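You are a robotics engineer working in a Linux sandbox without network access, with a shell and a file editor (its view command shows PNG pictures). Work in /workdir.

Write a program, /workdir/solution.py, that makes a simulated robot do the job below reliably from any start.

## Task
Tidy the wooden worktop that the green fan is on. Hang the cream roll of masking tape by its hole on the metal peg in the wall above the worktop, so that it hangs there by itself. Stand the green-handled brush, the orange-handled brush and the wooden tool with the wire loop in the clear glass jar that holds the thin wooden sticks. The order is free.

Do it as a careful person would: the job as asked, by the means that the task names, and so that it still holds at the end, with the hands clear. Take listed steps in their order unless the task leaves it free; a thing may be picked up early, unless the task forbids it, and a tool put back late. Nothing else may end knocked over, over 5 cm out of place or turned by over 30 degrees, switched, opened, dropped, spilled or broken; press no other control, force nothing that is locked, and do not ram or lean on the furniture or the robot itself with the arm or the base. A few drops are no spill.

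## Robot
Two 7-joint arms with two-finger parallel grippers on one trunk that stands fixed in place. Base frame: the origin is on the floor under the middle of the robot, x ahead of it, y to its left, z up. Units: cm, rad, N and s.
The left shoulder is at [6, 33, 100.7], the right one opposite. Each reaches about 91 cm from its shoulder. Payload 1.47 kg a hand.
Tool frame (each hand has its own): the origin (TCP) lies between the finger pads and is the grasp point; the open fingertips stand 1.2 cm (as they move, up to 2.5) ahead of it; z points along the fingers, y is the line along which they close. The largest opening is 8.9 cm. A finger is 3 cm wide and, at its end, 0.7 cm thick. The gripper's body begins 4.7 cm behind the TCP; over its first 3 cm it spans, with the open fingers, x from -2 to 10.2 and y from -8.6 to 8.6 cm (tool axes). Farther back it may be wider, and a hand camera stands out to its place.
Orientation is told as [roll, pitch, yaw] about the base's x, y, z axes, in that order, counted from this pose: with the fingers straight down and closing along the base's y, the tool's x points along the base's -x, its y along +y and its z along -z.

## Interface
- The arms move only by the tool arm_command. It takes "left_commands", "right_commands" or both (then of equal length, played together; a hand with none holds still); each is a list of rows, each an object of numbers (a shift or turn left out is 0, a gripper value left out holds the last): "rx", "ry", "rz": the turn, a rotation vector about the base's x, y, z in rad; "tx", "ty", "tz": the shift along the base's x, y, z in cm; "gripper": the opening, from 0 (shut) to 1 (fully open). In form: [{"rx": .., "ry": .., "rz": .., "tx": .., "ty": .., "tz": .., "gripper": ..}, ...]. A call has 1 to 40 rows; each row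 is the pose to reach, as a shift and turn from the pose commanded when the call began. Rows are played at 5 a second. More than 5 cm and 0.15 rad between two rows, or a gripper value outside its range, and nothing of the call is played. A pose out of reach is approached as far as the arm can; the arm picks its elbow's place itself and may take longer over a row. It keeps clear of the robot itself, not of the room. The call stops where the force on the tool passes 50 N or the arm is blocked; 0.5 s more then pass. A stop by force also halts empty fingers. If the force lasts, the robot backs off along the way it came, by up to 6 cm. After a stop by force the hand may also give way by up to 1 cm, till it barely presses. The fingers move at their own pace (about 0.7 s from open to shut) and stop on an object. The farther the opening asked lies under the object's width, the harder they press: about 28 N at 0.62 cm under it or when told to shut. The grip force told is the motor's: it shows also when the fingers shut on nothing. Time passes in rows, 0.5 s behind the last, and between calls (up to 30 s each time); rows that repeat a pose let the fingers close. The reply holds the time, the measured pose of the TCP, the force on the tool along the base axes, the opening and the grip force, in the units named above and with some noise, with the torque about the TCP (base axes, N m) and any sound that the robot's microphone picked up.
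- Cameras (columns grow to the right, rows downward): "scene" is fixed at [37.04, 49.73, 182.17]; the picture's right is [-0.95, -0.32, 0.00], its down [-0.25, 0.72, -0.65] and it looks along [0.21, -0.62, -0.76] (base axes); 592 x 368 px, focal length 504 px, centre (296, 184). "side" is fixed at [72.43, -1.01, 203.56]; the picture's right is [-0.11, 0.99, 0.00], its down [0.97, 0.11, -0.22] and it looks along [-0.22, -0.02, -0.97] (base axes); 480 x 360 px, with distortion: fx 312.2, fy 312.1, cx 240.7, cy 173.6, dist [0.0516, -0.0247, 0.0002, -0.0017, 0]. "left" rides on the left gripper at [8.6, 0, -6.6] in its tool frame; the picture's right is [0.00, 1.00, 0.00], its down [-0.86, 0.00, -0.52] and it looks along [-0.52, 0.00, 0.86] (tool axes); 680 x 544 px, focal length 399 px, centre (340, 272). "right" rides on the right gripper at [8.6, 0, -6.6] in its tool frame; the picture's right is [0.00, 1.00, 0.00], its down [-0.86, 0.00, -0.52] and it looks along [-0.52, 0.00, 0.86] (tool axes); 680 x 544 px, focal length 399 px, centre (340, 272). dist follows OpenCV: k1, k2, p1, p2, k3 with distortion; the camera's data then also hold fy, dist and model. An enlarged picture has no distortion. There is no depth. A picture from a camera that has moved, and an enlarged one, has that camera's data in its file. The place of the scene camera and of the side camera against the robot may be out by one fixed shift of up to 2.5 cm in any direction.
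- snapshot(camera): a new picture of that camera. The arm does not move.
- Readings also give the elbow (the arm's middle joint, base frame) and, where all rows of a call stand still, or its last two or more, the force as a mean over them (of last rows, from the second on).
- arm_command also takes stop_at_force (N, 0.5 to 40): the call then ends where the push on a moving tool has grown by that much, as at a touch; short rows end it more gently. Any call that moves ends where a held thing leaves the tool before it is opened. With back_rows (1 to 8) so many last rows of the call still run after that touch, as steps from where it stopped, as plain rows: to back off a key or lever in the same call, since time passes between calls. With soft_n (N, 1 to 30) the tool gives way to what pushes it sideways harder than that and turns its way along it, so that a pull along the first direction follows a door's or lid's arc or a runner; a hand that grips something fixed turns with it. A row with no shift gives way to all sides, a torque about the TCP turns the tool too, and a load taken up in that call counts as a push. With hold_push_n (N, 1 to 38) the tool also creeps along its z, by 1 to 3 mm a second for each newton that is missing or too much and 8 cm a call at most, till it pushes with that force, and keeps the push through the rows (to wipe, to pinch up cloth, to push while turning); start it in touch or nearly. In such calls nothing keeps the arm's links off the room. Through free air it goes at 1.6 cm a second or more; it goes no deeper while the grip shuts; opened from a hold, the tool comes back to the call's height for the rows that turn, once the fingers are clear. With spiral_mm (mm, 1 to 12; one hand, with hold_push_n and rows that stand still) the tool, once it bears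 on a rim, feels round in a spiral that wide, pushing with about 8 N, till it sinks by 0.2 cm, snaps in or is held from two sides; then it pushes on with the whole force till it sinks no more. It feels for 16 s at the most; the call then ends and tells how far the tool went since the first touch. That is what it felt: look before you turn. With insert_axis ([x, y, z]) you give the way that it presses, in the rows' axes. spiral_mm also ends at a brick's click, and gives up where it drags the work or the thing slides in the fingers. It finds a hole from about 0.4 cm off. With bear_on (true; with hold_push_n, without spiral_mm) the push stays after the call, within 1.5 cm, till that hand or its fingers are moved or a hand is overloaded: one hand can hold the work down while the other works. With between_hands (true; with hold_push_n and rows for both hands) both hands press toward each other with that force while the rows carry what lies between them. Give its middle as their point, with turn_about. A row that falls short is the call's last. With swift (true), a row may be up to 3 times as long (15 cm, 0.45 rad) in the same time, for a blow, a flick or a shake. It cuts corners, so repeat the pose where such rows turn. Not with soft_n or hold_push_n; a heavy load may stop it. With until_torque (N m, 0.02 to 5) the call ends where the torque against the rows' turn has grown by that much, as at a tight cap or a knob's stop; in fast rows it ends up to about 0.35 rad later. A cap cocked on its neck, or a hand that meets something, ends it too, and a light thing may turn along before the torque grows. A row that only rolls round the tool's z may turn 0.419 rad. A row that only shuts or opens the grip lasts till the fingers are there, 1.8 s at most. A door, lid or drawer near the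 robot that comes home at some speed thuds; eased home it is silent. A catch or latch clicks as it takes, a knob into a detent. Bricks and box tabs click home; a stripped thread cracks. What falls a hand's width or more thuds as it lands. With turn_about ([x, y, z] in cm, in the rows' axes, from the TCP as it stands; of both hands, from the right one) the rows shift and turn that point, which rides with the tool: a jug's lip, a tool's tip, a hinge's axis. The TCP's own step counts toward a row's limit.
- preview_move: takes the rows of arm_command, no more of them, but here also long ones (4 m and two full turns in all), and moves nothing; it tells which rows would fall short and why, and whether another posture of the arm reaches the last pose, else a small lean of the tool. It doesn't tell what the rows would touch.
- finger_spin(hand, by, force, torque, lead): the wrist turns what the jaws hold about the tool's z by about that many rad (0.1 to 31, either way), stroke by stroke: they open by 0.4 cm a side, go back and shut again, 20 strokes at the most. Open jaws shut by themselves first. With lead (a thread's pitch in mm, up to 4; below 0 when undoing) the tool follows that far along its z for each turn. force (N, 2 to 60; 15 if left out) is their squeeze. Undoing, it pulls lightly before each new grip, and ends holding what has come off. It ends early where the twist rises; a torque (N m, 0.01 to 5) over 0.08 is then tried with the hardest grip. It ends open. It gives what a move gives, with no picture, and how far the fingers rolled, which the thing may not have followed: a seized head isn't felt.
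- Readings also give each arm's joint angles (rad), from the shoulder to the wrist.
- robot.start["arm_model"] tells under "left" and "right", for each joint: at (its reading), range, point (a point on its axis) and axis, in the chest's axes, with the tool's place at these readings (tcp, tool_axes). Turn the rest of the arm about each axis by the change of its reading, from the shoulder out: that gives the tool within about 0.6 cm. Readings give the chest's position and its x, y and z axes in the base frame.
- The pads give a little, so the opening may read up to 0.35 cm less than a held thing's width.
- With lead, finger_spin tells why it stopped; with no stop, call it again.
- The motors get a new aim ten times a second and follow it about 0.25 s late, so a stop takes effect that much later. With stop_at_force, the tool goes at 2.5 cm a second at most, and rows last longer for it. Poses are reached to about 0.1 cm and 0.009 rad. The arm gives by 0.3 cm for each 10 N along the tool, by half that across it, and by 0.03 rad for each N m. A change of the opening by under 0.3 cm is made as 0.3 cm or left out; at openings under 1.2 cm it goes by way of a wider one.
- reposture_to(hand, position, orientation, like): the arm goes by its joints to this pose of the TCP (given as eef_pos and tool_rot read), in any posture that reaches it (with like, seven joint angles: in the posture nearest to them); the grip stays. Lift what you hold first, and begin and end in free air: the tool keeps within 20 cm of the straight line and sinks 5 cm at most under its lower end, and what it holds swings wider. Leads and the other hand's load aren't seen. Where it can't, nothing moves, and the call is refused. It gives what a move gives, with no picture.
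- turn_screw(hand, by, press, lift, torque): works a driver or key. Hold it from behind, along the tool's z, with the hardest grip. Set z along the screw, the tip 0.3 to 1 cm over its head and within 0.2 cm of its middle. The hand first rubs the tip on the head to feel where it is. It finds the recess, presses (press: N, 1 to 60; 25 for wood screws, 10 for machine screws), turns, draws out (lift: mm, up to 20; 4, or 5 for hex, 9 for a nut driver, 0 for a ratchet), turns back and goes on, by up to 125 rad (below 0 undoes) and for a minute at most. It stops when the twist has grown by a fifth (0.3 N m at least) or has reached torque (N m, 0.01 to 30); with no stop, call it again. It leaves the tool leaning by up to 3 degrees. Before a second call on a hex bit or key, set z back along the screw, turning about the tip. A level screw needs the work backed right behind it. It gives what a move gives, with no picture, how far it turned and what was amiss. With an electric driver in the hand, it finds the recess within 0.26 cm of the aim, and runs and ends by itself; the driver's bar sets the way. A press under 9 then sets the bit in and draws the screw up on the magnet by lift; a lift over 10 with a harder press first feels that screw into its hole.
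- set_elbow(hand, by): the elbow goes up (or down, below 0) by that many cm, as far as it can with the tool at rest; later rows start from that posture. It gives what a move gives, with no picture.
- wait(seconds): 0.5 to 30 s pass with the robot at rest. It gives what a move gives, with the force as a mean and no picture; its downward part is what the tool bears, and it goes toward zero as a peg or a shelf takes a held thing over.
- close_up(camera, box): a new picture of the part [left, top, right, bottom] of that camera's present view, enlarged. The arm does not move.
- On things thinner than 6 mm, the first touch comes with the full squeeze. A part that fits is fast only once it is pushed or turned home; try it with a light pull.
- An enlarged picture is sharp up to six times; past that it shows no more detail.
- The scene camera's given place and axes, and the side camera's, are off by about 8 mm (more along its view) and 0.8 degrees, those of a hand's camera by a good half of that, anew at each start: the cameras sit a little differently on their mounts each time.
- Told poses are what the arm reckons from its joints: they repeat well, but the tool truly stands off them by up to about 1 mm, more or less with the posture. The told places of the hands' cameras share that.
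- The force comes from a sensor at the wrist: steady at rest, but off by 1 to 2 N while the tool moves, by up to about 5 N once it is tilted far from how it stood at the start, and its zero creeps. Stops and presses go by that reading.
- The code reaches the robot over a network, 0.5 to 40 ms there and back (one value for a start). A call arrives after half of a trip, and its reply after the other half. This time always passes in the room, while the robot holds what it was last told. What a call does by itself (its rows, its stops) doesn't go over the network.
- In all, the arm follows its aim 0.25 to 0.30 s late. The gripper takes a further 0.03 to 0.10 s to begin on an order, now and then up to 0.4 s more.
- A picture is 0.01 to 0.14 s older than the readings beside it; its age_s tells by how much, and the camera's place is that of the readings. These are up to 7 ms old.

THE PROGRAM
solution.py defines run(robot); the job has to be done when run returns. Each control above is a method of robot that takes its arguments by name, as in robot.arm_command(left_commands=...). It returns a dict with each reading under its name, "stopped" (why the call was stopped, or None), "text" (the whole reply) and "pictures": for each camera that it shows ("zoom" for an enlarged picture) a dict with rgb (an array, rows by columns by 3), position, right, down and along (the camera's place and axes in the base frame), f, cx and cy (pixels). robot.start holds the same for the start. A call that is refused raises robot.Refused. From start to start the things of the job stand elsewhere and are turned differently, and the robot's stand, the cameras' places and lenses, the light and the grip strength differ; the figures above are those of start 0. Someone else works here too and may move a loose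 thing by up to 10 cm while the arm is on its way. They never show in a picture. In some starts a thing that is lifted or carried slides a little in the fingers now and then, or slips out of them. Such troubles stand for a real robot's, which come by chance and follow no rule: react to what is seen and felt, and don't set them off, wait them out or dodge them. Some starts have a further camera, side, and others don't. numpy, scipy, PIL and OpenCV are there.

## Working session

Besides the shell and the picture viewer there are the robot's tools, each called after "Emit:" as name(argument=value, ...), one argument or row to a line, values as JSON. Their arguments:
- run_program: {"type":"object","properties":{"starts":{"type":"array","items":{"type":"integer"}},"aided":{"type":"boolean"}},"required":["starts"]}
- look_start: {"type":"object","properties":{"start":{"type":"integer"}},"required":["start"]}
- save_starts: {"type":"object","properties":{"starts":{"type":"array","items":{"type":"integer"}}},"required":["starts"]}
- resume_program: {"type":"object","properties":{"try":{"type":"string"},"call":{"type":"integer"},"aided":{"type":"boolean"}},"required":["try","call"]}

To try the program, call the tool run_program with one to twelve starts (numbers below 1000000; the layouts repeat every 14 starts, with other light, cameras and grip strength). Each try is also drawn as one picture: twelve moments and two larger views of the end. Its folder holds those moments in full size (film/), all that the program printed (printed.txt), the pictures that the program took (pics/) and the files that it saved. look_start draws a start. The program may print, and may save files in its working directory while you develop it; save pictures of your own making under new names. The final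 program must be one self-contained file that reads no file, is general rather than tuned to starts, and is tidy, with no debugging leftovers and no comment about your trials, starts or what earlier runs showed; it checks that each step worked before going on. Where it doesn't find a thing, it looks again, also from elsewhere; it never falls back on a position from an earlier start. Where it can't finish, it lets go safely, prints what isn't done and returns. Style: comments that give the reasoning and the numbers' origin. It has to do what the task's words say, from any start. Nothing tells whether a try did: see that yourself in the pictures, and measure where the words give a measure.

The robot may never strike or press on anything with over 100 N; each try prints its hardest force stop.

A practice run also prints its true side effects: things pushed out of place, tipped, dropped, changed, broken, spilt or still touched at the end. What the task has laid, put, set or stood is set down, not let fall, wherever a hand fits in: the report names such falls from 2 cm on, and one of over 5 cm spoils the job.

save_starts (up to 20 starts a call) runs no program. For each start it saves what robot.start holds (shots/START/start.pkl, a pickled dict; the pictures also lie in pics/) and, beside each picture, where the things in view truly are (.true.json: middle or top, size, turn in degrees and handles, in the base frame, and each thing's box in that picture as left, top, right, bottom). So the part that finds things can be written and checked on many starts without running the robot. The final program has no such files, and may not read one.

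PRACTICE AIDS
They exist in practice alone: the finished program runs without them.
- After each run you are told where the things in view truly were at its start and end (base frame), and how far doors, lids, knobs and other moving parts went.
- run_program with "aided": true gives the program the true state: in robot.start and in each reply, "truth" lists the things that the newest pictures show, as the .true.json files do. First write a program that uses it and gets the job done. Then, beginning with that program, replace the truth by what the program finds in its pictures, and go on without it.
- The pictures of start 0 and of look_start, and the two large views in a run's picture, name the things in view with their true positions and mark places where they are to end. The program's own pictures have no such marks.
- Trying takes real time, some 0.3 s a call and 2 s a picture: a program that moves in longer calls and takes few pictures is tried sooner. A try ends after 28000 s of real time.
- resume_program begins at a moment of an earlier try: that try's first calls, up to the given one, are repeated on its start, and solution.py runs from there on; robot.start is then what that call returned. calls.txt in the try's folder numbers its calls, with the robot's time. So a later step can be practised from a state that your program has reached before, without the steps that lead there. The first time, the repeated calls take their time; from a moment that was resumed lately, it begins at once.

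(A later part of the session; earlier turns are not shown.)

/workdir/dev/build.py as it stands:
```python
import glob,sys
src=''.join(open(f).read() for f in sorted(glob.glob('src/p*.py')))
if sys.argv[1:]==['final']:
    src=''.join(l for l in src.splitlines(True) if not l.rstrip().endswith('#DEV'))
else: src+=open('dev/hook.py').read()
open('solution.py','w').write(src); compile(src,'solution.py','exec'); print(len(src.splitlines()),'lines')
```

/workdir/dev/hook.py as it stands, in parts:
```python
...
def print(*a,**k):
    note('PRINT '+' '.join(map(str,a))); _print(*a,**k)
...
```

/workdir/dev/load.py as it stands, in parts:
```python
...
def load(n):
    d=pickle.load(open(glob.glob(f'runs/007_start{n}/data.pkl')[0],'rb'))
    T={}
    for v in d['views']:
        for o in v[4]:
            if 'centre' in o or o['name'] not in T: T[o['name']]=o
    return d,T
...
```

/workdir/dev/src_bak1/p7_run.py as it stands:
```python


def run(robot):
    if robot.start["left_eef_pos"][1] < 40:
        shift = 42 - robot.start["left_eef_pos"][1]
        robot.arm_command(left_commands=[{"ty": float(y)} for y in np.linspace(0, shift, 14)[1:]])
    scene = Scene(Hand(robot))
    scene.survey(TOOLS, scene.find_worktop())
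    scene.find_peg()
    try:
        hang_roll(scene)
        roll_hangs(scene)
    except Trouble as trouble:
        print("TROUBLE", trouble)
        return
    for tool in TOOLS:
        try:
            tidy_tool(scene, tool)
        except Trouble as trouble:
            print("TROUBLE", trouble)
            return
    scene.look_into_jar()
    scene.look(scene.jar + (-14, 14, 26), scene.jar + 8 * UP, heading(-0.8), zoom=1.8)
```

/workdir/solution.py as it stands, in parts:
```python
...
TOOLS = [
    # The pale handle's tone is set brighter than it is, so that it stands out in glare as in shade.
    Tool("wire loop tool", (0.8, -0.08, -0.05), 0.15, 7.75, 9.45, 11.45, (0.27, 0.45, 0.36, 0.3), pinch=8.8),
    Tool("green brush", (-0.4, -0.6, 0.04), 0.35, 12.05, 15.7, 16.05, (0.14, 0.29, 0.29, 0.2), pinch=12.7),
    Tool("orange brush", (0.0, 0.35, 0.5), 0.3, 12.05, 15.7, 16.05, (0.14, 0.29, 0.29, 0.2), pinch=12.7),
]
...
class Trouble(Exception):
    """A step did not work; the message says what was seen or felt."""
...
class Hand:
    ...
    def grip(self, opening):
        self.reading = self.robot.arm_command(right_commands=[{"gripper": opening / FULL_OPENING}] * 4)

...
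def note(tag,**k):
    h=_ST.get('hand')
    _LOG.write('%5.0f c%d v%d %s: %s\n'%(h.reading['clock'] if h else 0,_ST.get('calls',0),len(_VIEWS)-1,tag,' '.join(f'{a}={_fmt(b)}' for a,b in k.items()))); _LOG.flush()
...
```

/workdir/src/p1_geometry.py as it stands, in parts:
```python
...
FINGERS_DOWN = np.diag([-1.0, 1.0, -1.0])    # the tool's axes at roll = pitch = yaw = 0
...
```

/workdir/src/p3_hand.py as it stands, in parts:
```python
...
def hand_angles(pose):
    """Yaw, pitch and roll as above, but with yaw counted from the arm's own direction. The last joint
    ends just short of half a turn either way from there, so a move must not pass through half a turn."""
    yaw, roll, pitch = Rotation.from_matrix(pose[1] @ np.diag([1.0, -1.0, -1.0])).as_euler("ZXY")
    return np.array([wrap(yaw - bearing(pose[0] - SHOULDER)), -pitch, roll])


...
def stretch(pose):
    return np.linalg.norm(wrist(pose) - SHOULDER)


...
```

```bash
cd /workdir && sed -i '/^THINGS = \[\*TOOLS, ROLL\] #DEV$/d' src/p7_run.py && cat > dev/faults.py <<'EOF'


# ---- injected faults (development only) ----
_DONE=set()
def _once(k):
    if k in _DONE: return False
    _DONE.add(k); note('PRINT inject '+k); return True
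_lower=lower_into_jar
def lower_into_jar(scene,tool,gripped,side):
    mode=int(scene.hand.robot.start['pictures']['right']['rgb'].sum())%2
    drop=(tool is TOOLS[0]) == bool(mode)
    if tool is not TOOLS[2] or not mode:
        if drop and _once('drop '+tool.name):
            scene.hand.grip(1.6); scene.hand.grip(0)
        elif not drop and _once('trouble '+tool.name):
            raise Trouble('injected')
    return _lower(scene,tool,gripped,side)
_rih=roll_in_hand
def roll_in_hand(scene):
    _ST['n']=_ST.get('n',0)+1
    if _ST['n']==2 and _once('trouble roll'): raise Trouble('injected')
    return _rih(scene)
EOF
python dev/build.py && cat dev/faults.py >> solution.py && python -m py_compile solution.py && tail -22 src/p7_run.py
```

```text
1607 lines
            try:
                if not surveyed:
                    recover(scene)
                    scene.survey()
                    surveyed = True
                tidy(scene, thing)
                undone.discard(thing)
            except (Trouble, robot.Refused) as trouble:
                print(f"Setback with the {thing.name}: {trouble}")
                undone.add(thing)
                surveyed = False
        if last_look and not undone:
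            break
    for _ in range(3):
        try:
            recover(scene)
            break
        except (Trouble, robot.Refused) as trouble:
            print(f"Setback while withdrawing: {trouble}")
    for thing in THINGS:
        if thing in undone:
            print(f"Not done: the {thing.name} is not seen in its place.")
```

Emit:
run_program(
  starts=[2,4,6,9],
  aided=true,
)

```text
start 2: the program ran to its end; ended at 801 s after 439 calls; force stops 0; side effects: none; picture: runs/016_start2/film.png
truly, at the start (base frame, cm): masking tape roll middle [53.8, -27.0, 87.9], turned -90.0 degrees; wall peg top [81.5, 0.0, 127.5], turned -90.0 degrees; worn green brush middle [44.9, -3.0, 87.3], turned 123.0 degrees; stick jar top [49.8, -46.0, 87.5], turned -90.0 degrees; worn orange brush middle [40.4, -19.9, 87.3], turned -108.0 degrees; wire loop tool middle [51.8, -35.7, 87.4], turned 178.0 degrees; tap spout middle [71.7, 37.5, 113.0], turned to 0.0 degrees (shut 0.0, open 60.0)
truly, at the end (base frame, cm): masking tape roll middle [81.8, -0.1, 123.4], turned -84.0 degrees; wall peg top [81.5, 0.0, 127.5], turned -90.0 degrees; worn green brush middle [50.5, -45.0, 95.5], turned 68.0 degrees; stick jar top [49.8, -46.0, 87.5], turned -90.0 degrees; worn orange brush middle [49.9, -46.9, 94.9], turned 64.0 degrees; wire loop tool middle [50.1, -45.4, 93.0], turned -69.0 degrees; fan rotor middle [67.8, -10.0, 100.5], turned to -0.0 degrees (shut 0.0, open 360.0); wooden dowel middle [48.7, -46.3, 94.4], turned -158.0 degrees; wooden dowel middle [49.1, -46.6, 94.3], turned -154.0 degrees; wooden dowel middle [49.3, -47.6, 95.0], turned -156.0 degrees; wooden dowel middle [50.1, -47.2, 94.4], turned -38.0 degrees; tap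 spout middle [71.7, 37.5, 113.0], turned to 0.0 degrees (shut 0.0, open 60.0); stick jar middle [49.8, -46.0, 92.3], turned -90.0 degrees; small drying fan middle [68.0, -10.0, 98.0], turned -90.0 degrees; small rings drawer middle [70.5, -34.7, 93.6], slid to 0.0 (shut 0.0, open 8.5); dial middle [37.0, -48.0, 91.8], turned to 0.0 degrees (shut 0.0, open 355.0)
truly, parts that move: tap spout turns from 0 (shut) to 60 (open) degrees: 0 at the start, 0 to 0 on the way, 0 at the end; fan rotor turns from 0 (shut) to 360 (open) degrees: -0 at the start, -0 to -0 on the way, -0 at the end; fan switch slides from 0 (shut) to 14 (open) mm: 0 at the start, 0 to 0 on the way, 0 at the end; small rings drawer slides from 0 (shut) to 85 (open) mm: 0 at the start, 0 to 0 on the way, 0 at the end; dial turns from 0 (shut) to 355 (open) degrees: 0 at the start, 0 to 0 on the way, 0 at the end; small beads drawer slides from 0 (shut) to 85 (open) mm: 0 at the start, 0 to 0 on the way, 0 at the end; small bells drawer slides from 0 (shut) to 85 (open) mm: 0 at the start, 0 to 0 on the way, 0 at the end; small hooks drawer slides from 0 (shut) to 85 (open) mm: 0 at the start, 0 to 0 on the way, 0 at the end
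Setback with the roll of tape: injected
Setback with the wire loop tool: the wire loop tool is not seen in the hand
Setback with the green brush: injected

start 4: the program ran to its end; ended at 2197 s after 1228 calls; force stops 0; side effects: none; picture: runs/016_start4/film.png
truly, at the start (base frame, cm): masking tape roll middle [53.8, -27.0, 87.9], turned -90.0 degrees; wall peg top [81.5, 0.0, 127.5], turned -90.0 degrees; worn green brush middle [38.2, -11.0, 87.3], turned 168.0 degrees; stick jar top [49.8, -46.0, 87.5], turned -90.0 degrees; worn orange brush middle [48.7, -2.7, 87.3], turned 156.0 degrees; wire loop tool middle [53.8, -38.0, 87.4], turned -29.0 degrees; tap spout middle [71.7, 37.5, 113.0], turned to 0.0 degrees (shut 0.0, open 60.0)
truly, at the end (base frame, cm): masking tape roll middle [81.2, 0.0, 123.5], turned -79.0 degrees; wall peg top [81.5, 0.0, 127.5], turned -90.0 degrees; worn green brush middle [43.7, -43.4, 87.3], turned 86.0 degrees; stick jar top [49.8, -46.0, 87.5], turned -90.0 degrees; worn orange brush middle [45.6, -43.1, 87.3], turned 89.0 degrees; wire loop tool middle [50.8, -45.8, 93.0], turned -76.0 degrees; fan rotor middle [67.8, -10.0, 100.5], turned to -0.0 degrees (shut 0.0, open 360.0); wooden dowel middle [48.7, -46.1, 94.4], turned -161.0 degrees; wooden dowel middle [48.9, -46.4, 94.3], turned -161.0 degrees; wooden dowel middle [49.3, -47.7, 95.0], turned -156.0 degrees; wooden dowel middle [50.2, -47.1, 94.4], turned -39.0 degrees; tap spout middle [71.7, 37.5, 113.0], turned to 0.0 degrees (shut 0.0, open 60.0); stick jar middle [49.8, -46.0, 92.3], turned -90.0 degrees; small drying fan middle [68.0, -10.0, 98.0], turned -90.0 degrees; small rings drawer middle [70.5, -34.7, 93.6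], slid to 0.0 (shut 0.0, open 8.5); dial middle [37.0, -48.0, 91.8], turned to 0.0 degrees (shut 0.0, open 355.0)
truly, parts that move: tap spout turns from 0 (shut) to 60 (open) degrees: 0 at the start, 0 to 0 on the way, 0 at the end; fan rotor turns from 0 (shut) to 360 (open) degrees: -0 at the start, -0 to -0 on the way, -0 at the end; fan switch slides from 0 (shut) to 14 (open) mm: 0 at the start, 0 to 0 on the way, 0 at the end; dial turns from 0 (shut) to 355 (open) degrees: 0 at the start, 0 to 0 on the way, 0 at the end; small rings drawer slides from 0 (shut) to 85 (open) mm: 0 at the start, 0 to 0 on the way, 0 at the end; small beads drawer slides from 0 (shut) to 85 (open) mm: 0 at the start, 0 to 0 on the way, 0 at the end; small bells drawer slides from 0 (shut) to 85 (open) mm: 0 at the start, 0 to 0 on the way, 0 at the end; small hooks drawer slides from 0 (shut) to 85 (open) mm: 0 at the start, 0 to 0 on the way, 0 at the end
Setback with the roll of tape: injected
Setback with the wire loop tool: injected
Setback with the green brush: the green brush is not seen in the hand
Setback with the orange brush: the orange brush is not seen in the hand
Setback with the green brush: the hand cannot get at the green brush
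Setback with the orange brush: the hand cannot get at the orange brush
Setback with the wire loop tool: the hand cannot get at the wire loop tool
Setback with the green brush: the green brush is no longer near where it was seen
Setback with the orange brush: the hand cannot get at the orange brush
Setback with the wire loop tool: the hand cannot get at the wire loop tool
Setback with the green brush: the green brush is not seen in the jar
Setback with the orange brush: the hand cannot get at the orange brush
Setback with the wire loop tool: the hand cannot get at the wire loop tool
Setback with the green brush: the hand cannot get at the green brush
Setback with the orange brush: the hand cannot get at the orange brush
Setback with the wire loop tool: the hand cannot get at the wire loop tool
Setback with the green brush: the green brush is not seen in the jar
Setback with the orange brush: the hand cannot get at the orange brush
Setback with the wire loop tool: the hand cannot get at the wire loop tool
Setback with the green brush: the green brush is not seen in the jar
Setback with the orange brush: the hand cannot get at the orange brush
Setback with the wire loop tool: the hand cannot get at the wire loop tool
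Setback with the green brush: the hand cannot get at the green brush
Setback with the orange brush: the hand cannot get at the orange brush
Not done: the wire loop tool is not seen in its place.
Not done: the green brush is not seen in its place.
Not done: the orange brush is not seen in its place.

start 6: the program ran to its end; ended at 869 s after 467 calls; force stops 0; side effects: none; picture: runs/016_start6/film.png
truly, at the start (base frame, cm): masking tape roll middle [48.8, -22.0, 87.9], turned -90.0 degrees; wall peg top [76.5, 5.0, 127.5], turned -90.0 degrees; worn green brush middle [36.8, 4.6, 87.3], turned 90.0 degrees; stick jar top [44.8, -41.0, 87.5], turned -90.0 degrees; worn orange brush middle [50.8, -1.0, 87.3], turned 109.0 degrees; wire loop tool middle [50.5, -32.7, 87.4], turned -145.0 degrees; tap spout middle [66.7, 42.5, 113.0], turned to 0.0 degrees (shut 0.0, open 60.0)
truly, at the end (base frame, cm): masking tape roll middle [76.8, 5.1, 123.4], turned 85.0 degrees; wall peg top [76.5, 5.0, 127.5], turned -90.0 degrees; worn green brush middle [45.4, -41.0, 95.2], turned 83.0 degrees; stick jar top [44.8, -41.0, 87.5], turned -90.0 degrees; worn orange brush middle [44.9, -41.9, 94.9], turned 66.0 degrees; wire loop tool middle [44.7, -40.5, 93.0], turned -90.0 degrees; tap spout middle [66.7, 42.5, 113.0], turned to 0.0 degrees (shut 0.0, open 60.0); fan rotor middle [62.8, -5.0, 100.5], turned to -0.0 degrees (shut 0.0, open 360.0); wooden dowel middle [43.7, -41.3, 94.4], turned -157.0 degrees; wooden dowel middle [44.1, -41.6, 94.3], turned -157.0 degrees; wooden dowel middle [44.3, -42.6, 95.0], turned -156.0 degrees; wooden dowel middle [45.1, -42.2, 94.4], turned -38.0 degrees; stick jar middle [44.8, -41.0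, 92.3], turned -90.0 degrees; small drying fan middle [63.0, -5.0, 98.0], turned -90.0 degrees; small rings drawer middle [65.5, -29.7, 93.6], slid to 0.0 (shut 0.0, open 8.5); dial middle [32.0, -43.0, 91.8], turned to 0.0 degrees (shut 0.0, open 355.0)
truly, parts that move: tap spout turns from 0 (shut) to 60 (open) degrees: 0 at the start, 0 to 0 on the way, 0 at the end; fan rotor turns from 0 (shut) to 360 (open) degrees: -0 at the start, -0 to -0 on the way, -0 at the end; fan switch slides from 0 (shut) to 14 (open) mm: 0 at the start, 0 to 0 on the way, 0 at the end; dial turns from 0 (shut) to 355 (open) degrees: 0 at the start, 0 to 0 on the way, 0 at the end; small rings drawer slides from 0 (shut) to 85 (open) mm: 0 at the start, 0 to 0 on the way, 0 at the end; small beads drawer slides from 0 (shut) to 85 (open) mm: 0 at the start, 0 to 0 on the way, 0 at the end; small bells drawer slides from 0 (shut) to 85 (open) mm: 0 at the start, 0 to 0 on the way, 0 at the end; small hooks drawer slides from 0 (shut) to 85 (open) mm: 0 at the start, 0 to 0 on the way, 0 at the end
Setback with the roll of tape: injected
Setback with the wire loop tool: the wire loop tool is not seen in the hand
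Setback with the green brush: injected

start 9: the program ran to its end; ended at 32 s after 65 calls; force stops 0; side effects: none; picture: runs/016_start9/film.png
truly, at the start (base frame, cm): masking tape roll middle [53.8, -22.0, 87.9], turned -90.0 degrees; wall peg top [81.5, 5.0, 127.5], turned -90.0 degrees; worn green brush middle [36.5, -9.6, 87.3], turned -173.0 degrees; stick jar top [49.8, -41.0, 87.5], turned -90.0 degrees; worn orange brush middle [54.7, -5.1, 87.3], turned 77.0 degrees; wire loop tool middle [55.8, -32.9, 87.4], turned 18.0 degrees; tap spout middle [71.7, 42.5, 113.0], turned to 0.0 degrees (shut 0.0, open 60.0)
truly, at the end (base frame, cm): masking tape roll middle [53.8, -22.0, 87.9], turned -90.0 degrees; wall peg top [81.5, 5.0, 127.5], turned -90.0 degrees; worn green brush middle [36.5, -9.6, 87.3], turned -173.0 degrees; stick jar top [49.8, -41.0, 87.5], turned -90.0 degrees; worn orange brush middle [54.7, -5.1, 87.3], turned 77.0 degrees; wire loop tool middle [55.8, -32.9, 87.4], turned 18.0 degrees; tap spout middle [71.7, 42.5, 113.0], turned to 0.0 degrees (shut 0.0, open 60.0)
truly, parts that move: tap spout turns from 0 (shut) to 60 (open) degrees: 0 at the start, 0 to 0 on the way, 0 at the end
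Setback with the roll of tape: the arm fell short of its pose
Setback with the wire loop tool: the arm fell short of its pose
Setback with the green brush: the arm fell short of its pose
Setback with the orange brush: the arm fell short of its pose
Setback with the roll of tape: the arm fell short of its pose
Setback with the wire loop tool: the arm fell short of its pose
Setback with the green brush: the arm fell short of its pose
Setback with the orange brush: the arm fell short of its pose
Setback with the roll of tape: the arm fell short of its pose
Setback with the wire loop tool: the arm fell short of its pose
Setback with the green brush: the arm fell short of its pose
Setback with the orange brush: the arm fell short of its pose
Setback with the roll of tape: the arm fell short of its pose
Setback with the wire loop tool: the arm fell short of its pose
Setback with the green brush: the arm fell short of its pose
Setback with the orange brush: the arm fell short of its pose
Setback with the roll of tape: the arm fell short of its pose
Setback with the wire loop tool: the arm fell short of its pose
Setback with the green brush: the arm fell short of its pose
Setback with the orange brush: the arm fell short of its pose
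Setback with the roll of tape: the arm fell short of its pose
Setback with the wire loop tool: the arm fell short of its pose
Setback with the green brush: the arm fell short of its pose
Setback with the orange brush: the arm fell short of its pose
Setback with the roll of tape: the arm fell short of its pose
Setback with the wire loop tool: the arm fell short of its pose
Setback with the green brush: the arm fell short of its pose
Setback with the orange brush: the arm fell short of its pose
Setback with the roll of tape: the arm fell short of its pose
Setback with the wire loop tool: the arm fell short of its pose
Setback with the green brush: the arm fell short of its pose
Setback with the orange brush: the arm fell short of its pose
Not done: the roll of tape is not seen in its place.
Not done: the wire loop tool is not seen in its place.
Not done: the green brush is not seen in its place.
Not done: the orange brush is not seen in its place.
```

```bash
cd /workdir && head -5 runs/016_start9/log.txt; head -8 runs/016_start9/calls.txt | cut -c1-300; python - <<'EOF'
import pickle,numpy as np
for n in range(20):
    s=pickle.load(open(f'shots/{n}/start.pkl','rb'))
    print(n,s['right_eef_pos'],s['right_tool_rot'],s['right_joint angles'],s['left_eef_pos'])
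EOF
```

```text
    5 c3 v0 PRINT Setback with the roll of tape: the arm fell short of its pose: 
    6 c5 v1 PRINT Setback with the wire loop tool: the arm fell short of its pose: 
    7 c7 v2 PRINT Setback with the green brush: the arm fell short of its pose: 
    8 c9 v3 PRINT Setback with the orange brush: the arm fell short of its pose: 
    8 c11 v4 PRINT Setback with the roll of tape: the arm fell short of its pose: 
1 3.2 s arm_command
2 3.2 s snapshot
3 5.0 s arm_command
4 5.0 s snapshot
5 5.9 s arm_command
6 5.9 s snapshot
7 6.7 s arm_command
8 6.8 s snapshot
0 [23.69, -21.62, 134.42] [-0.002, 0.002, -0.002] [0.988, -0.393, -0.195, 1.183, -0.105, 2.344, -2.405] [32.74, 33.04, 122.92]
1 [25.33, -19.63, 134.56] [0.0, -0.004, 0.0] [1.112, -0.333, -0.269, 1.129, -0.124, 2.328, -2.37] [32.72, 33.04, 122.95]
2 [23.32, -21.94, 134.44] [-0.002, 0.0, 0.002] [1.042, -0.41, -0.213, 1.19, -0.12, 2.349, -2.382] [32.71, 33.01, 122.92]
3 [26.34, -18.29, 134.43] [-0.002, 0.002, 0.0] [0.963, -0.274, -0.202, 1.096, -0.073, 2.314, -2.423] [30.89, 8.61, 134.43]
4 [25.92, -18.84, 134.45] [0.0, 0.0, 0.0] [0.824, -0.288, -0.119, 1.114, -0.047, 2.314, -2.464] [32.68, 32.99, 122.94]
5 [23.83, -21.43, 134.53] [0.002, -0.002, 0.0] [0.962, -0.384, -0.185, 1.175, -0.096, 2.34, -2.417] [32.71, 32.99, 122.96]
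6 [25.14, -19.94, 134.51] [0.0, 0.0, -0.001] [0.981, -0.332, -0.204, 1.14, -0.091, 2.325, -2.416] [32.7, 32.96, 122.94]
7 [23.48, -21.79, 134.5] [0.0, 0.0, 0.0] [0.986, -0.398, -0.194, 1.185, -0.103, 2.346, -2.407] [32.73, 33.02, 122.94]
8 [26.61, -17.85, 134.51] [0.0, 0.0, 0.0] [0.867, -0.253, -0.145, 1.08, -0.049, 2.311, -2.447] [32.72, 32.98, 122.95]
9 [25.66, -19.3, 136.78] [-0.002, -0.002, -0.005] [1.065, -0.195, -0.293, 0.894, -0.091, 2.433, -2.428] [43.34, 32.93, 122.98]
10 [27.46, -16.58, 134.49] [0.0, 0.0, 0.0] [0.773, -0.206, -0.082, 1.042, -0.023, 2.304, -2.463] [43.38, 33.02, 122.93]
11 [25.63, -19.25, 134.46] [0.0, -0.002, 0.0] [1.136, -0.321, -0.288, 1.122, -0.124, 2.323, -2.365] [32.65, 32.94, 122.98]
12 [25.25, -19.68, 134.49] [0.0, -0.003, 0.002] [1.11, -0.337, -0.267, 1.134, -0.124, 2.327, -2.37] [32.69, 32.97, 122.93]
13 [26.5, -18.07, 134.51] [-0.005, 0.0, 0.0] [0.834, -0.257, -0.124, 1.084, -0.047, 2.314, -2.459] [43.39, 33.01, 122.94]
14 [22.78, -22.5, 134.51] [0.0, 0.0, 0.001] [1.004, -0.426, -0.192, 1.201, -0.112, 2.356, -2.395] [32.77, 32.99, 122.93]
15 [25.0, -19.99, 134.43] [0.0, 0.0, 0.0] [0.974, -0.337, -0.197, 1.145, -0.089, 2.325, -2.416] [32.74, 32.99, 122.95]
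16 [23.28, -22.02, 134.47] [0.0, 0.0, 0.0] [0.984, -0.407, -0.19, 1.192, -0.105, 2.349, -2.405] [43.33, 33.03, 122.89]
17 [27.41, -16.56, 134.5] [0.0, 0.0, 0.002] [0.805, -0.206, -0.101, 1.04, -0.028, 2.306, -2.457] [30.95, 7.9, 134.41]
18 [23.45, -21.76, 134.53] [0.003, -0.002, 0.005] [0.99, -0.403, -0.194, 1.187, -0.103, 2.342, -2.409] [32.72, 32.95, 122.92]
19 [20.97, -24.2, 134.5] [0.0, 0.0, 0.0] [0.942, -0.483, -0.154, 1.236, -0.103, 2.381, -2.41] [32.68, 32.92, 122.97]
```

```bash
cd /workdir && sed 's/ j=.*//' runs/016_start4/log.txt | grep -v "straighten\|in hand" | awk '$1>380 && $1<1250' | cut -c1-170
```

```text
  391 c210 v46 laid: centre=[40.68,-12.26,87.32] yaw=-104.13
  399 c214 v47    truth moved green: to=[40.7,-12.2,87.3] by=[0.0,0.1,-2.6] yaw=76.00 tilt=1
  401 c217 v48 tool look: s=0.83 centre=[40.71,-12.3,87.32] yaw=-104.01
  412 c222 v48 grasp: tool=green brush s=12.70 jar=True ang=[51.61,55.0,0.0] op=2.15 room=3.29
  412 c223 v49 glimpse: s=0.90 aside=-0.07 along=-0.05
  417 c225 v49 touch: dz=-0.08
  420 c227 v49 grip: w=0.60
  430 c232 v49 PRINT inject drop green brush: 
  434 c235 v50    truth moved green: to=[43.7,-43.3,87.3] by=[3.0,-31.1,0.0] yaw=86.00 tilt=179
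  434 c235 v50 tool held: gain=-0.00 start=12.20 end=0.15 skew=-0.02 step=0.03
  434 c235 v50 PRINT Setback with the green brush: the green brush is not seen in the hand: 
  466 c257 v56 survey: roll=[53.63,-27.21,87.03] rs=0.85 wire=[49.72,-16.03,87.48] oran=[41.38,0.42,87.32]
  482 c260 v57 jar top: jar=[49.83,-46.01,87.03] s=0.51
  484 c264 v59 jar top: jar=[49.78,-46.01,87.03] s=0.49
  484 c265 v60 sides: best=[[80.0,-0.09],[70.0,-0.09],[90.0,-0.08],[60.0,-0.07]]
  496 c273 v62 tool look: s=0.81 centre=[48.77,-2.75,87.32] yaw=-23.64
  505 c277 v62 grasp: tool=orange brush s=8.50 jar=False ang=[-58.47,-0.0,0.0] op=2.18 room=4.00
  505 c278 v63 glimpse: s=0.90 aside=-0.02 along=-0.21
  511 c280 v63 touch: dz=-0.08
  513 c282 v63 grip: w=0.65
  532 c291 v64 laid: centre=[40.68,-12.26,87.32] yaw=-104.13
  540 c295 v65    truth moved orange: to=[40.7,-12.2,87.3] by=[0.0,0.0,-2.5] yaw=76.00 tilt=1
  544 c299 v66 tool look: s=0.84 centre=[40.71,-12.27,87.32] yaw=-104.58
  554 c304 v66 grasp: tool=orange brush s=12.70 jar=True ang=[50.93,55.0,0.0] op=2.15 room=3.32
  554 c305 v67 glimpse: s=0.90 aside=-0.04 along=-0.09
  559 c307 v67 touch: dz=-0.09
  562 c309 v67 grip: w=0.60
  572 c314 v67 PRINT inject drop orange brush: 
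  575 c317 v68    truth moved orange: to=[45.6,-43.1,87.3] by=[4.9,-30.9,0.0] yaw=89.00 tilt=90
  575 c317 v68 tool held: gain=-0.00 start=9.10 end=-2.95 skew=-0.14 step=0.14
  575 c317 v68 PRINT Setback with the orange brush: the orange brush is not seen in the hand: 
  612 c340 v74 survey: roll=[53.68,-27.21,87.03] rs=0.86 wire=[49.77,-15.99,87.48] gree=[44.34,-35.57,87.32] oran=[45.78,-35.16,87.32]
  628 c343 v75 jar top: jar=[49.78,-46.01,87.03] s=0.48
  643 c351 v77 roll look: roll=[53.58,-27.16,87.03] s=0.67
  649 c353 v77 grip: w=0.79
  650 c355 v78 roll held: s=0.40 xz=[-0.21,2.11] tip=-1.53 k=0.91 w=0.79
  659 c359 v79 roll held: s=0.37 xz=[-0.17,2.09] tip=-1.26 k=0.90 w=0.77
  671 c362 v79 roll lowered: by=[0.06,-0.04,2.65] touched=True F=[-0.5,0.8,1.2] w=0.77
  689 c371 v80    truth moved roll: to=[81.2,0.0,123.5] by=[8.2,0.2,-2.9] yaw=-79.00 tilt=85
  689 c371 v80 roll hangs: s=0.73 at=[-2.96,-0.14,0.41,-0.08]
  698 c376 v81 jar top: jar=[49.83,-46.01,87.03] s=0.40
  698 c377 v82 sides: best=[[80.0,-0.1],[70.0,-0.1],[90.0,-0.08],[60.0,-0.08]]
  710 c385 v84 tool look: s=0.91 centre=[47.03,-20.99,87.48] yaw=-118.57
  720 c390 v84 grasp: tool=wire loop tool s=8.80 jar=True ang=[49.33,55.0,0.0] op=2.25 room=1.89
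  720 c391 v85 glimpse: s=0.88 aside=0.03 along=-0.05
  726 c393 v85 touch: dz=-0.07
  729 c395 v85 grip: w=0.72
  737 c400 v86 tool held: gain=0.50 start=-0.25 end=-0.00 skew=-0.05 step=0.15
  737 c401 v87 jar side: s=0.50 d=[0.0,0.0,0.0]
  749 c405 v88 inserted: side=80.00 touched=False foot=[0.41,1.91,3.45] depth=9.01
  749 c406 v89 jar side: s=0.44 d=[0.0,-0.1,0.0]
  759 c412 v90    truth moved loop: to=[50.8,-45.8,93.0] by=[0.6,-1.2,-2.7] yaw=-76.00 tilt=74
  759 c412 v90 stands: s=[0.41,0.18,0.21]
  769 c416 v91 jar top: jar=[49.78,-46.06,87.03] s=0.44
  769 c417 v92 sides: best=[[80.0,-0.07],[70.0,-0.06],[90.0,-0.05],[60.0,-0.04]]
  778 c424 v94 tool look: s=0.64 centre=[43.67,-43.47,87.32] yaw=-94.64
  778 c424 v94 PRINT Setback with the green brush: the hand cannot get at the green brush: 
  810 c445 v100 survey: roll=None rs=0.25 wire=[44.55,-48.91,87.48] gree=[44.35,-35.65,87.32] oran=[45.81,-35.31,87.32]
  825 c448 v101 jar top: jar=[49.78,-46.06,87.03] s=0.44
  827 c452 v103 jar top: jar=[49.78,-46.06,87.03] s=0.43
  827 c453 v104 sides: best=[[80.0,-0.07],[70.0,-0.06],[90.0,-0.06],[60.0,-0.05]]
  836 c460 v106 tool look: s=0.84 centre=[45.53,-43.13,87.32] yaw=-91.75
  836 c460 v106 PRINT Setback with the orange brush: the hand cannot get at the orange brush: 
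  870 c482 v112 survey: roll=None rs=0.22 wire=[44.49,-48.75,87.48] oran=[45.77,-35.16,87.32]
  885 c485 v113 jar top: jar=[49.78,-46.01,87.03] s=0.44
  892 c490 v115 roll hangs: s=0.63 at=[-2.93,-0.14,0.39,-0.06]
  899 c494 v116 jar top: jar=[49.78,-46.06,87.03] s=0.44
  899 c495 v117 sides: best=[[80.0,-0.07],[70.0,-0.07],[90.0,-0.06],[60.0,-0.05]]
  908 c502 v119 tool look: s=0.63 centre=[44.66,-42.25,87.48] yaw=-93.27
  921 c506 v119 grasp: tool=wire loop tool s=3.50 jar=False ang=[81.53,-30.0,-5.0] op=2.18 room=0.21
  921 c507 v120 glimpse: s=0.78 aside=0.11 along=-1.57
  932 c515 v122 tool look: s=0.65 centre=[44.8,-40.17,87.48] yaw=87.90
  944 c519 v122 grasp: tool=wire loop tool s=4.50 jar=False ang=[84.65,-30.0,-5.0] op=2.19 room=0.20
  944 c520 v123 glimpse: s=0.88 aside=-0.10 along=-0.20
  948 c522 v123 touch: dz=0.41
  959 c530 v125 tool look: s=0.67 centre=[44.63,-42.99,87.48] yaw=88.15
  959 c530 v125 PRINT Setback with the wire loop tool: the hand cannot get at the wire loop tool: 
  996 c552 v131 survey: roll=None rs=0.27 wire=[45.07,-34.96,87.48] gree=[44.34,-35.56,87.32] oran=[45.79,-35.11,87.32]
 1010 c555 v132 jar top: jar=[49.78,-46.06,87.03] s=0.43
 1012 c559 v134 jar top: jar=[49.78,-46.06,87.03] s=0.43
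 1012 c560 v135 sides: best=[[80.0,-0.07],[70.0,-0.06],[90.0,-0.05],[60.0,-0.04]]
 1022 c567 v137 tool look: s=0.64 centre=None yaw=None
 1022 c567 v137 PRINT Setback with the green brush: the green brush is no longer near where it was seen: 
 1054 c589 v143 survey: roll=None rs=0.24 gree=[44.34,-35.5,87.32] oran=[45.76,-35.06,87.32]
 1068 c592 v144 jar top: jar=[49.78,-46.06,87.03] s=0.44
 1069 c596 v146 jar top: jar=[49.78,-46.01,87.03] s=0.42
 1069 c597 v147 sides: best=[[80.0,-0.07],[70.0,-0.06],[90.0,-0.06],[60.0,-0.05]]
 1079 c604 v149 tool look: s=0.84 centre=[45.57,-43.16,87.32] yaw=-91.28
 1079 c604 v149 PRINT Setback with the orange brush: the hand cannot get at the orange brush: 
 1116 c627 v155 survey: roll=None rs=0.23 wire=[45.01,-35.36,87.48] gree=[44.34,-35.5,87.32] oran=[45.76,-35.15,87.32]
 1130 c630 v156 jar top: jar=[49.83,-46.06,87.03] s=0.44
 1139 c636 v158 roll hangs: s=0.64 at=[-3.06,-0.12,0.46,-0.05]
 1149 c641 v159 jar top: jar=[49.78,-46.06,87.03] s=0.41
 1149 c642 v160 sides: best=[[80.0,-0.06],[70.0,-0.06],[90.0,-0.05],[60.0,-0.04]]
 1159 c650 v162 tool look: s=0.67 centre=[44.65,-42.97,87.48] yaw=88.16
 1159 c650 v162 PRINT Setback with the wire loop tool: the hand cannot get at the wire loop tool: 
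 1197 c673 v168 survey: roll=None rs=0.26 wire=[44.49,-48.63,87.48] oran=[45.76,-35.29,87.32]
 1213 c676 v169 jar top: jar=[49.78,-46.01,87.03] s=0.43
 1220 c681 v171 stands: s=[0.38,0.15,0.22]
 1226 c685 v172 stands: s=[0.29,0.18,0.34]
 1237 c690 v173 stands: s=[0.44,0.06,0.11]
 1237 c690 v173 PRINT Setback with the green brush: the green brush is not seen in the jar: 
```

```bash
cd /workdir && grep -h -B4 -A2 "STOP.*held thing" runs/01[0-5]_start*/log.txt | sed 's/ j=.*//' | grep -v "in hand\|PRINT\|straighten" | cut -c1-175
```

```text
   86 c46 v12 roll look: roll=[53.81,-22.1,87.06] s=0.41
   88 c47 v12 grip: w=0.85
   90 c49 v13 roll held: s=0.42 xz=[-0.29,2.17] tip=-1.48 k=0.91 w=0.85
   90 c51 v13 STOP: why=stopped in row 8 (right hand): the held thing left the tool; the commanded pose is now the measured one text=clock: 93.0
left_eef_pos: [43.41, 42.01, 122.94]
left_tool_rot: [0.0, 0.0, -0.002]
--
   86 c46 v12 roll look: roll=[53.67,-31.99,87.0] s=0.52
   88 c47 v12 grip: w=0.84
   89 c49 v13 roll held: s=0.36 xz=[-0.47,2.06] tip=-1.85 k=0.88 w=0.84
   89 c51 v13 STOP: why=stopped in row 13 (right hand): the held thing left the tool; the commanded pose is now the measured one text=clock: 93.5
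left_eef_pos: [43.37, 42.01, 122.91]
left_tool_rot: [0.0, 0.0, 0.0]
--
   85 c46 v12 roll look: roll=[53.68,-21.8,86.98] s=0.42
   86 c47 v12 grip: w=0.83
   88 c49 v13 roll held: s=0.39 xz=[-0.36,2.04] tip=-1.53 k=0.91 w=0.83
   88 c51 v13 STOP: why=stopped in row 12 (right hand): the held thing left the tool; the commanded pose is now the measured one text=clock: 92.0
left_eef_pos: [43.33, 42.01, 122.93]
left_tool_rot: [0.0, 0.0, 0.0]
--
  506 c277 v61 roll look: roll=[54.93,-20.5,86.98] s=0.42
  507 c278 v61 grip: w=0.83
  509 c280 v62 roll held: s=0.37 xz=[-0.39,2.18] tip=-2.02 k=0.92 w=0.83
  509 c282 v62 STOP: why=stopped in row 6 (right hand): the held thing left the tool; the commanded pose is now the measured one text=clock: 511.5
left_eef_pos: [43.35, 42.0, 122.93]
left_tool_rot: [0.0, 0.0, 0.0]
--
  458 c245 v56 roll look: roll=[53.78,-22.09,87.03] s=0.67
  464 c247 v56 grip: w=0.85
  466 c249 v57 roll held: s=0.42 xz=[-0.35,2.17] tip=-1.15 k=0.91 w=0.85
  466 c251 v57 STOP: why=stopped in row 12 (right hand): the held thing left the tool; the comm at=[53.33,-21.81,110.84] w=0.00
  470 c252 v58    truth moved roll: to=[54.3,-21.6,88.0] by=[0.7,0.5,-2.5] yaw=-91.00 tilt=0
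```

Emit:
save_starts(
  starts=[1000,1001,1002,1003,1004,1005,1006,1007,1008,1009,1010,1011,1012,1013,1014,1015,1016,1017,1018,1019],
)

```text
shots/1000: start.pkl, pics/000_scene.true.json, pics/000_right.true.json, pics/000_left.true.json, pics/000_side.true.json
shots/1001: start.pkl, pics/000_scene.true.json, pics/000_right.true.json, pics/000_left.true.json, pics/000_side.true.json
shots/1002: start.pkl, pics/000_scene.true.json, pics/000_right.true.json, pics/000_left.true.json, pics/000_side.true.json
shots/1003: start.pkl, pics/000_scene.true.json, pics/000_right.true.json, pics/000_left.true.json, pics/000_side.true.json
shots/1004: start.pkl, pics/000_scene.true.json, pics/000_right.true.json, pics/000_left.true.json, pics/000_side.true.json
shots/1005: start.pkl, pics/000_scene.true.json, pics/000_right.true.json, pics/000_left.true.json, pics/000_side.true.json
shots/1006: start.pkl, pics/000_scene.true.json, pics/000_right.true.json, pics/000_left.true.json, pics/000_side.true.json
shots/1007: start.pkl, pics/000_scene.true.json, pics/000_right.true.json, pics/000_left.true.json, pics/000_side.true.json
shots/1008: start.pkl, pics/000_scene.true.json, pics/000_right.true.json, pics/000_left.true.json, pics/000_side.true.json
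shots/1009: start.pkl, pics/000_scene.true.json, pics/000_right.true.json, pics/000_left.true.json, pics/000_side.true.json
shots/1010: start.pkl, pics/000_scene.true.json, pics/000_right.true.json, pics/000_left.true.json, pics/000_side.true.json
shots/1011: start.pkl, pics/000_scene.true.json, pics/000_right.true.json, pics/000_left.true.json, pics/000_side.true.json
shots/1012: start.pkl, pics/000_scene.true.json, pics/000_right.true.json, pics/000_left.true.json, pics/000_side.true.json
shots/1013: start.pkl, pics/000_scene.true.json, pics/000_right.true.json, pics/000_left.true.json, pics/000_side.true.json
shots/1014: start.pkl, pics/000_scene.true.json, pics/000_right.true.json, pics/000_left.true.json, pics/000_side.true.json
shots/1015: start.pkl, pics/000_scene.true.json, pics/000_right.true.json, pics/000_left.true.json, pics/000_side.true.json
shots/1016: start.pkl, pics/000_scene.true.json, pics/000_right.true.json, pics/000_left.true.json, pics/000_side.true.json
shots/1017: start.pkl, pics/000_scene.true.json, pics/000_right.true.json, pics/000_left.true.json, pics/000_side.true.json
shots/1018: start.pkl, pics/000_scene.true.json, pics/000_right.true.json, pics/000_left.true.json, pics/000_side.true.json
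shots/1019: start.pkl, pics/000_scene.true.json, pics/000_right.true.json, pics/000_left.true.json, pics/000_side.true.json
```

Emit:
save_starts(
  starts=[1020,1021,1022,1023,1024,1025,1026,1027,1028,1029,1030,1031,1032,1033,1034,1035,1036,1037,1038,1039],
)

```text
shots/1020: start.pkl, pics/000_scene.true.json, pics/000_right.true.json, pics/000_left.true.json, pics/000_side.true.json
shots/1021: start.pkl, pics/000_scene.true.json, pics/000_right.true.json, pics/000_left.true.json, pics/000_side.true.json
shots/1022: start.pkl, pics/000_scene.true.json, pics/000_right.true.json, pics/000_left.true.json, pics/000_side.true.json
shots/1023: start.pkl, pics/000_scene.true.json, pics/000_right.true.json, pics/000_left.true.json, pics/000_side.true.json
shots/1024: start.pkl, pics/000_scene.true.json, pics/000_right.true.json, pics/000_left.true.json, pics/000_side.true.json
shots/1025: start.pkl, pics/000_scene.true.json, pics/000_right.true.json, pics/000_left.true.json, pics/000_side.true.json
shots/1026: start.pkl, pics/000_scene.true.json, pics/000_right.true.json, pics/000_left.true.json, pics/000_side.true.json
shots/1027: start.pkl, pics/000_scene.true.json, pics/000_right.true.json, pics/000_left.true.json, pics/000_side.true.json
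shots/1028: start.pkl, pics/000_scene.true.json, pics/000_right.true.json, pics/000_left.true.json, pics/000_side.true.json
shots/1029: start.pkl, pics/000_scene.true.json, pics/000_right.true.json, pics/000_left.true.json, pics/000_side.true.json
shots/1030: start.pkl, pics/000_scene.true.json, pics/000_right.true.json, pics/000_left.true.json, pics/000_side.true.json
shots/1031: start.pkl, pics/000_scene.true.json, pics/000_right.true.json, pics/000_left.true.json, pics/000_side.true.json
shots/1032: start.pkl, pics/000_scene.true.json, pics/000_right.true.json, pics/000_left.true.json, pics/000_side.true.json
shots/1033: start.pkl, pics/000_scene.true.json, pics/000_right.true.json, pics/000_left.true.json, pics/000_side.true.json
shots/1034: start.pkl, pics/000_scene.true.json, pics/000_right.true.json, pics/000_left.true.json, pics/000_side.true.json
shots/1035: start.pkl, pics/000_scene.true.json, pics/000_right.true.json, pics/000_left.true.json, pics/000_side.true.json
shots/1036: start.pkl, pics/000_scene.true.json, pics/000_right.true.json, pics/000_left.true.json, pics/000_side.true.json
shots/1037: start.pkl, pics/000_scene.true.json, pics/000_right.true.json, pics/000_left.true.json, pics/000_side.true.json
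shots/1038: start.pkl, pics/000_scene.true.json, pics/000_right.true.json, pics/000_left.true.json, pics/000_side.true.json
shots/1039: start.pkl, pics/000_scene.true.json, pics/000_right.true.json, pics/000_left.true.json, pics/000_side.true.json
```

```bash
cd /workdir && python - <<'EOF'
import pickle,numpy as np,glob
for f in sorted(glob.glob('src/p[1-6]*.py')): exec(compile(open(f).read(),f,'exec'))
for n in [9,0]+list(range(1000,1040)):
    s=pickle.load(open(f'shots/{n}/start.pkl','rb'))
    p=np.array(s['right_eef_pos']); R=Rotation.from_euler('xyz',s['right_tool_rot']).as_matrix()@FINGERS_DOWN
    print(n,np.round(p,1),np.round(s['right_tool_rot'],1),np.round(s['left_eef_pos'],0),'st %.1f'%stretch((p,R)),[round(float(stretch((p+d,R))),1) for d in np.cumsum([(4,10,0),(6,-14,0),(4,12,0),(-8,8,4)],0)],'yaw %.2f'%hand_angles((p,R))[0], np.round(s['chest position'],1))
EOF
```

```text
9 [ 25.7 -19.3 136.8] [-0. -0. -0.] [ 43.  33. 123.] st 62.9 [66.1, 65.2, 68.9, 72.1] yaw 2.53 [  0.    0.  100.7]
0 [ 23.7 -21.6 134.4] [-0.  0. -0.] [ 33.  33. 123.] st 60.0 [62.8, 62.1, 65.5, 68.7] yaw 2.57 [ -0.   -0.  100.7]
1000 [ 25.8 -19.1 134.4] [0. 0. 0.] [ 43.  33. 123.] st 60.8 [64.0, 63.1, 67.0, 70.1] yaw 2.53 [ -0.    0.  100.7]
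1001 [ 24.9 -20.2 134.5] [0. 0. 0.] [ 43.  33. 123.] st 60.4 [63.5, 62.7, 66.4, 69.5] yaw 2.55 [ -0.    0.  100.7]
1002 [ 26.  -18.7 134.5] [ 0. -0.  0.] [ 43.  33. 123.] st 60.9 [64.2, 63.2, 67.1, 70.3] yaw 2.52 [ -0.    0.  100.7]
1003 [ 25.2 -19.7 134.5] [-0. -0.  0.] [ 33.  33. 123.] st 60.6 [63.7, 62.9, 66.6, 69.8] yaw 2.54 [  0.    0.  100.7]
1004 [ 24.4 -20.8 134.5] [ 0.  0. -0.] [ 33.  33. 123.] st 60.3 [63.2, 62.5, 66.0, 69.2] yaw 2.55 [ -0.   -0.  100.7]
1005 [ 27.  -17.3 134.4] [-0.  0. -0.] [ 31.   8. 134.] st 61.4 [65.0, 63.8, 68.0, 71.2] yaw 2.50 [ -0.   -0.  100.7]
1006 [ 23.8 -21.4 134.5] [0. 0. 0.] [ 43.  33. 123.] st 60.1 [62.9, 62.2, 65.6, 68.8] yaw 2.56 [  0.    0.  100.7]
1007 [ 27.4 -16.5 134.5] [0. 0. 0.] [ 31.   8. 134.] st 61.6 [65.3, 64.1, 68.4, 71.6] yaw 2.48 [  0.   -0.  100.7]
1008 [ 23.5 -21.8 134.5] [ 0.  0. -0.] [ 43.  33. 123.] st 60.0 [62.7, 62.1, 65.4, 68.6] yaw 2.57 [  0.    0.  100.7]
1009 [ 24.3 -20.9 134.5] [0. 0. 0.] [ 33.  33. 123.] st 60.2 [63.1, 62.4, 65.9, 69.1] yaw 2.56 [ -0.   -0.  100.7]
1010 [ 25.8 -18.9 134.5] [0. 0. 0.] [ 43.  33. 123.] st 60.8 [64.1, 63.2, 67.1, 70.2] yaw 2.52 [  0.    0.  100.7]
1011 [ 25.8 -19.  134.5] [-0.  0.  0.] [ 31.   9. 134.] st 60.9 [64.1, 63.2, 67.1, 70.2] yaw 2.53 [  0.   -0.  100.7]
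1012 [ 22.9 -22.4 134.5] [0. 0. 0.] [ 33.  33. 123.] st 59.8 [62.4, 61.8, 65.0, 68.3] yaw 2.58 [  0.    0.  100.7]
1013 [ 24.5 -20.6 134.5] [0. 0. 0.] [ 33.  33. 123.] st 60.3 [63.3, 62.5, 66.1, 69.3] yaw 2.55 [  0.    0.  100.7]
1014 [ 25.2 -19.8 134.5] [-0. -0.  0.] [ 31.   8. 134.] st 60.6 [63.7, 62.8, 66.6, 69.8] yaw 2.54 [  0.   -0.  100.7]
1015 [ 27.  -17.2 134.5] [0. 0. 0.] [ 43.  33. 123.] st 61.4 [65.0, 63.8, 68.0, 71.2] yaw 2.50 [  0.   -0.  100.7]
1016 [ 25.6 -19.3 134.5] [0. 0. 0.] [ 43.  33. 123.] st 60.7 [64.0, 63.1, 66.9, 70.0] yaw 2.53 [  0.    0.  100.7]
1017 [ 25.1 -19.9 134.5] [0. 0. 0.] [ 43.  33. 123.] st 60.5 [63.6, 62.8, 66.5, 69.7] yaw 2.54 [ -0.   -0.  100.7]
1018 [ 24.7 -20.5 134.4] [-0.  0. -0.] [ 31.   8. 134.] st 60.3 [63.3, 62.6, 66.2, 69.3] yaw 2.55 [ -0.    0.  100.7]
1019 [ 26.  -18.7 134.5] [0. 0. 0.] [ 31.   8. 134.] st 60.9 [64.3, 63.3, 67.2, 70.4] yaw 2.52 [  0.   -0.  100.7]
1020 [ 24.4 -20.8 134.5] [ 0. -0. -0.] [ 33.  33. 123.] st 60.2 [63.2, 62.5, 66.0, 69.1] yaw 2.56 [  0.   -0.  100.7]
1021 [ 24.6 -20.6 134.5] [ 0. -0.  0.] [ 43.  33. 123.] st 60.3 [63.3, 62.5, 66.1, 69.3] yaw 2.55 [  0.   -0.  100.7]
1022 [ 23.1 -22.2 134.5] [-0.  0. -0.] [ 33.  33. 123.] st 59.8 [62.5, 61.9, 65.1, 68.4] yaw 2.58 [ -0.   -0.  100.7]
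1023 [ 23.8 -21.5 134.5] [0. 0. 0.] [ 33.  33. 123.] st 60.0 [62.9, 62.2, 65.6, 68.8] yaw 2.57 [  0.    0.  100.7]
1024 [ 23.3 -22.  134.5] [ 0. -0.  0.] [ 43.  33. 123.] st 59.9 [62.6, 62.0, 65.3, 68.5] yaw 2.57 [ -0.   -0.  100.7]
1025 [ 27.9 -16.  134.4] [ 0.  0. -0.] [ 33.  33. 123.] st 61.8 [65.6, 64.3, 68.7, 71.9] yaw 2.48 [  0.   -0.  100.7]
1026 [ 23.6 -21.6 134.5] [0. 0. 0.] [ 43.  33. 123.] st 60.0 [62.7, 62.1, 65.5, 68.7] yaw 2.57 [ -0.    0.  100.7]
1027 [ 20.4 -24.6 134.6] [ 0. -0. -0.] [ 43.  33. 123.] st 59.2 [61.4, 61.0, 63.7, 67.1] yaw 2.61 [ -0.    0.  100.7]
1028 [ 25.4 -19.5 134.5] [0. 0. 0.] [ 43.  33. 123.] st 60.7 [63.9, 63.0, 66.7, 69.9] yaw 2.53 [ -0.    0.  100.7]
1029 [ 25.8 -19.  134.5] [0. 0. 0.] [ 33.  33. 123.] st 60.8 [64.1, 63.2, 67.0, 70.2] yaw 2.53 [  0.    0.  100.7]
1030 [ 27.7 -16.1 134.5] [0. 0. 0.] [ 31.   9. 134.] st 61.8 [65.5, 64.3, 68.6, 71.8] yaw 2.48 [ -0.   -0.  100.7]
1031 [ 24.  -21.2 134.4] [-0.  0. -0.] [ 31.   8. 134.] st 60.1 [63.0, 62.3, 65.8, 69.0] yaw 2.56 [  0.    0.  100.7]
1032 [ 27.  -17.3 134.5] [0. 0. 0.] [ 33.  33. 123.] st 61.4 [64.9, 63.8, 68.0, 71.1] yaw 2.50 [ -0.    0.  100.7]
1033 [ 26.7 -17.6 134.5] [ 0.  0. -0.] [ 43.  33. 123.] st 61.3 [64.8, 63.7, 67.8, 71.0] yaw 2.50 [ -0.    0.  100.7]
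1034 [ 23.7 -21.6 134.5] [ 0. -0.  0.] [ 33.  33. 123.] st 60.0 [62.8, 62.1, 65.5, 68.7] yaw 2.57 [ -0.   -0.  100.7]
1035 [ 26.  -19.  134.5] [ 0. -0. -0.] [ 43.  33. 123.] st 60.8 [64.1, 63.2, 67.1, 70.2] yaw 2.52 [  0.   -0.  100.7]
1036 [ 22.6 -22.6 134.5] [0. 0. 0.] [ 33.  33. 123.] st 59.7 [62.3, 61.8, 64.9, 68.1] yaw 2.58 [ -0.    0.  100.7]
1037 [ 26.8 -17.6 134.5] [ 0.  0. -0.] [ 43.  33. 123.] st 61.3 [64.8, 63.7, 67.8, 71.0] yaw 2.50 [ -0.   -0.  100.7]
1038 [ 24.7 -20.4 134.5] [ 0. -0. -0.] [ 33.  33. 123.] st 60.4 [63.4, 62.6, 66.2, 69.4] yaw 2.55 [  0.    0.  100.7]
1039 [ 28.2 -15.3 134.5] [ 0. -0.  0.] [ 31.   7. 134.] st 62.0 [65.9, 64.5, 69.0, 72.2] yaw 2.47 [  0.    0.  100.7]
```

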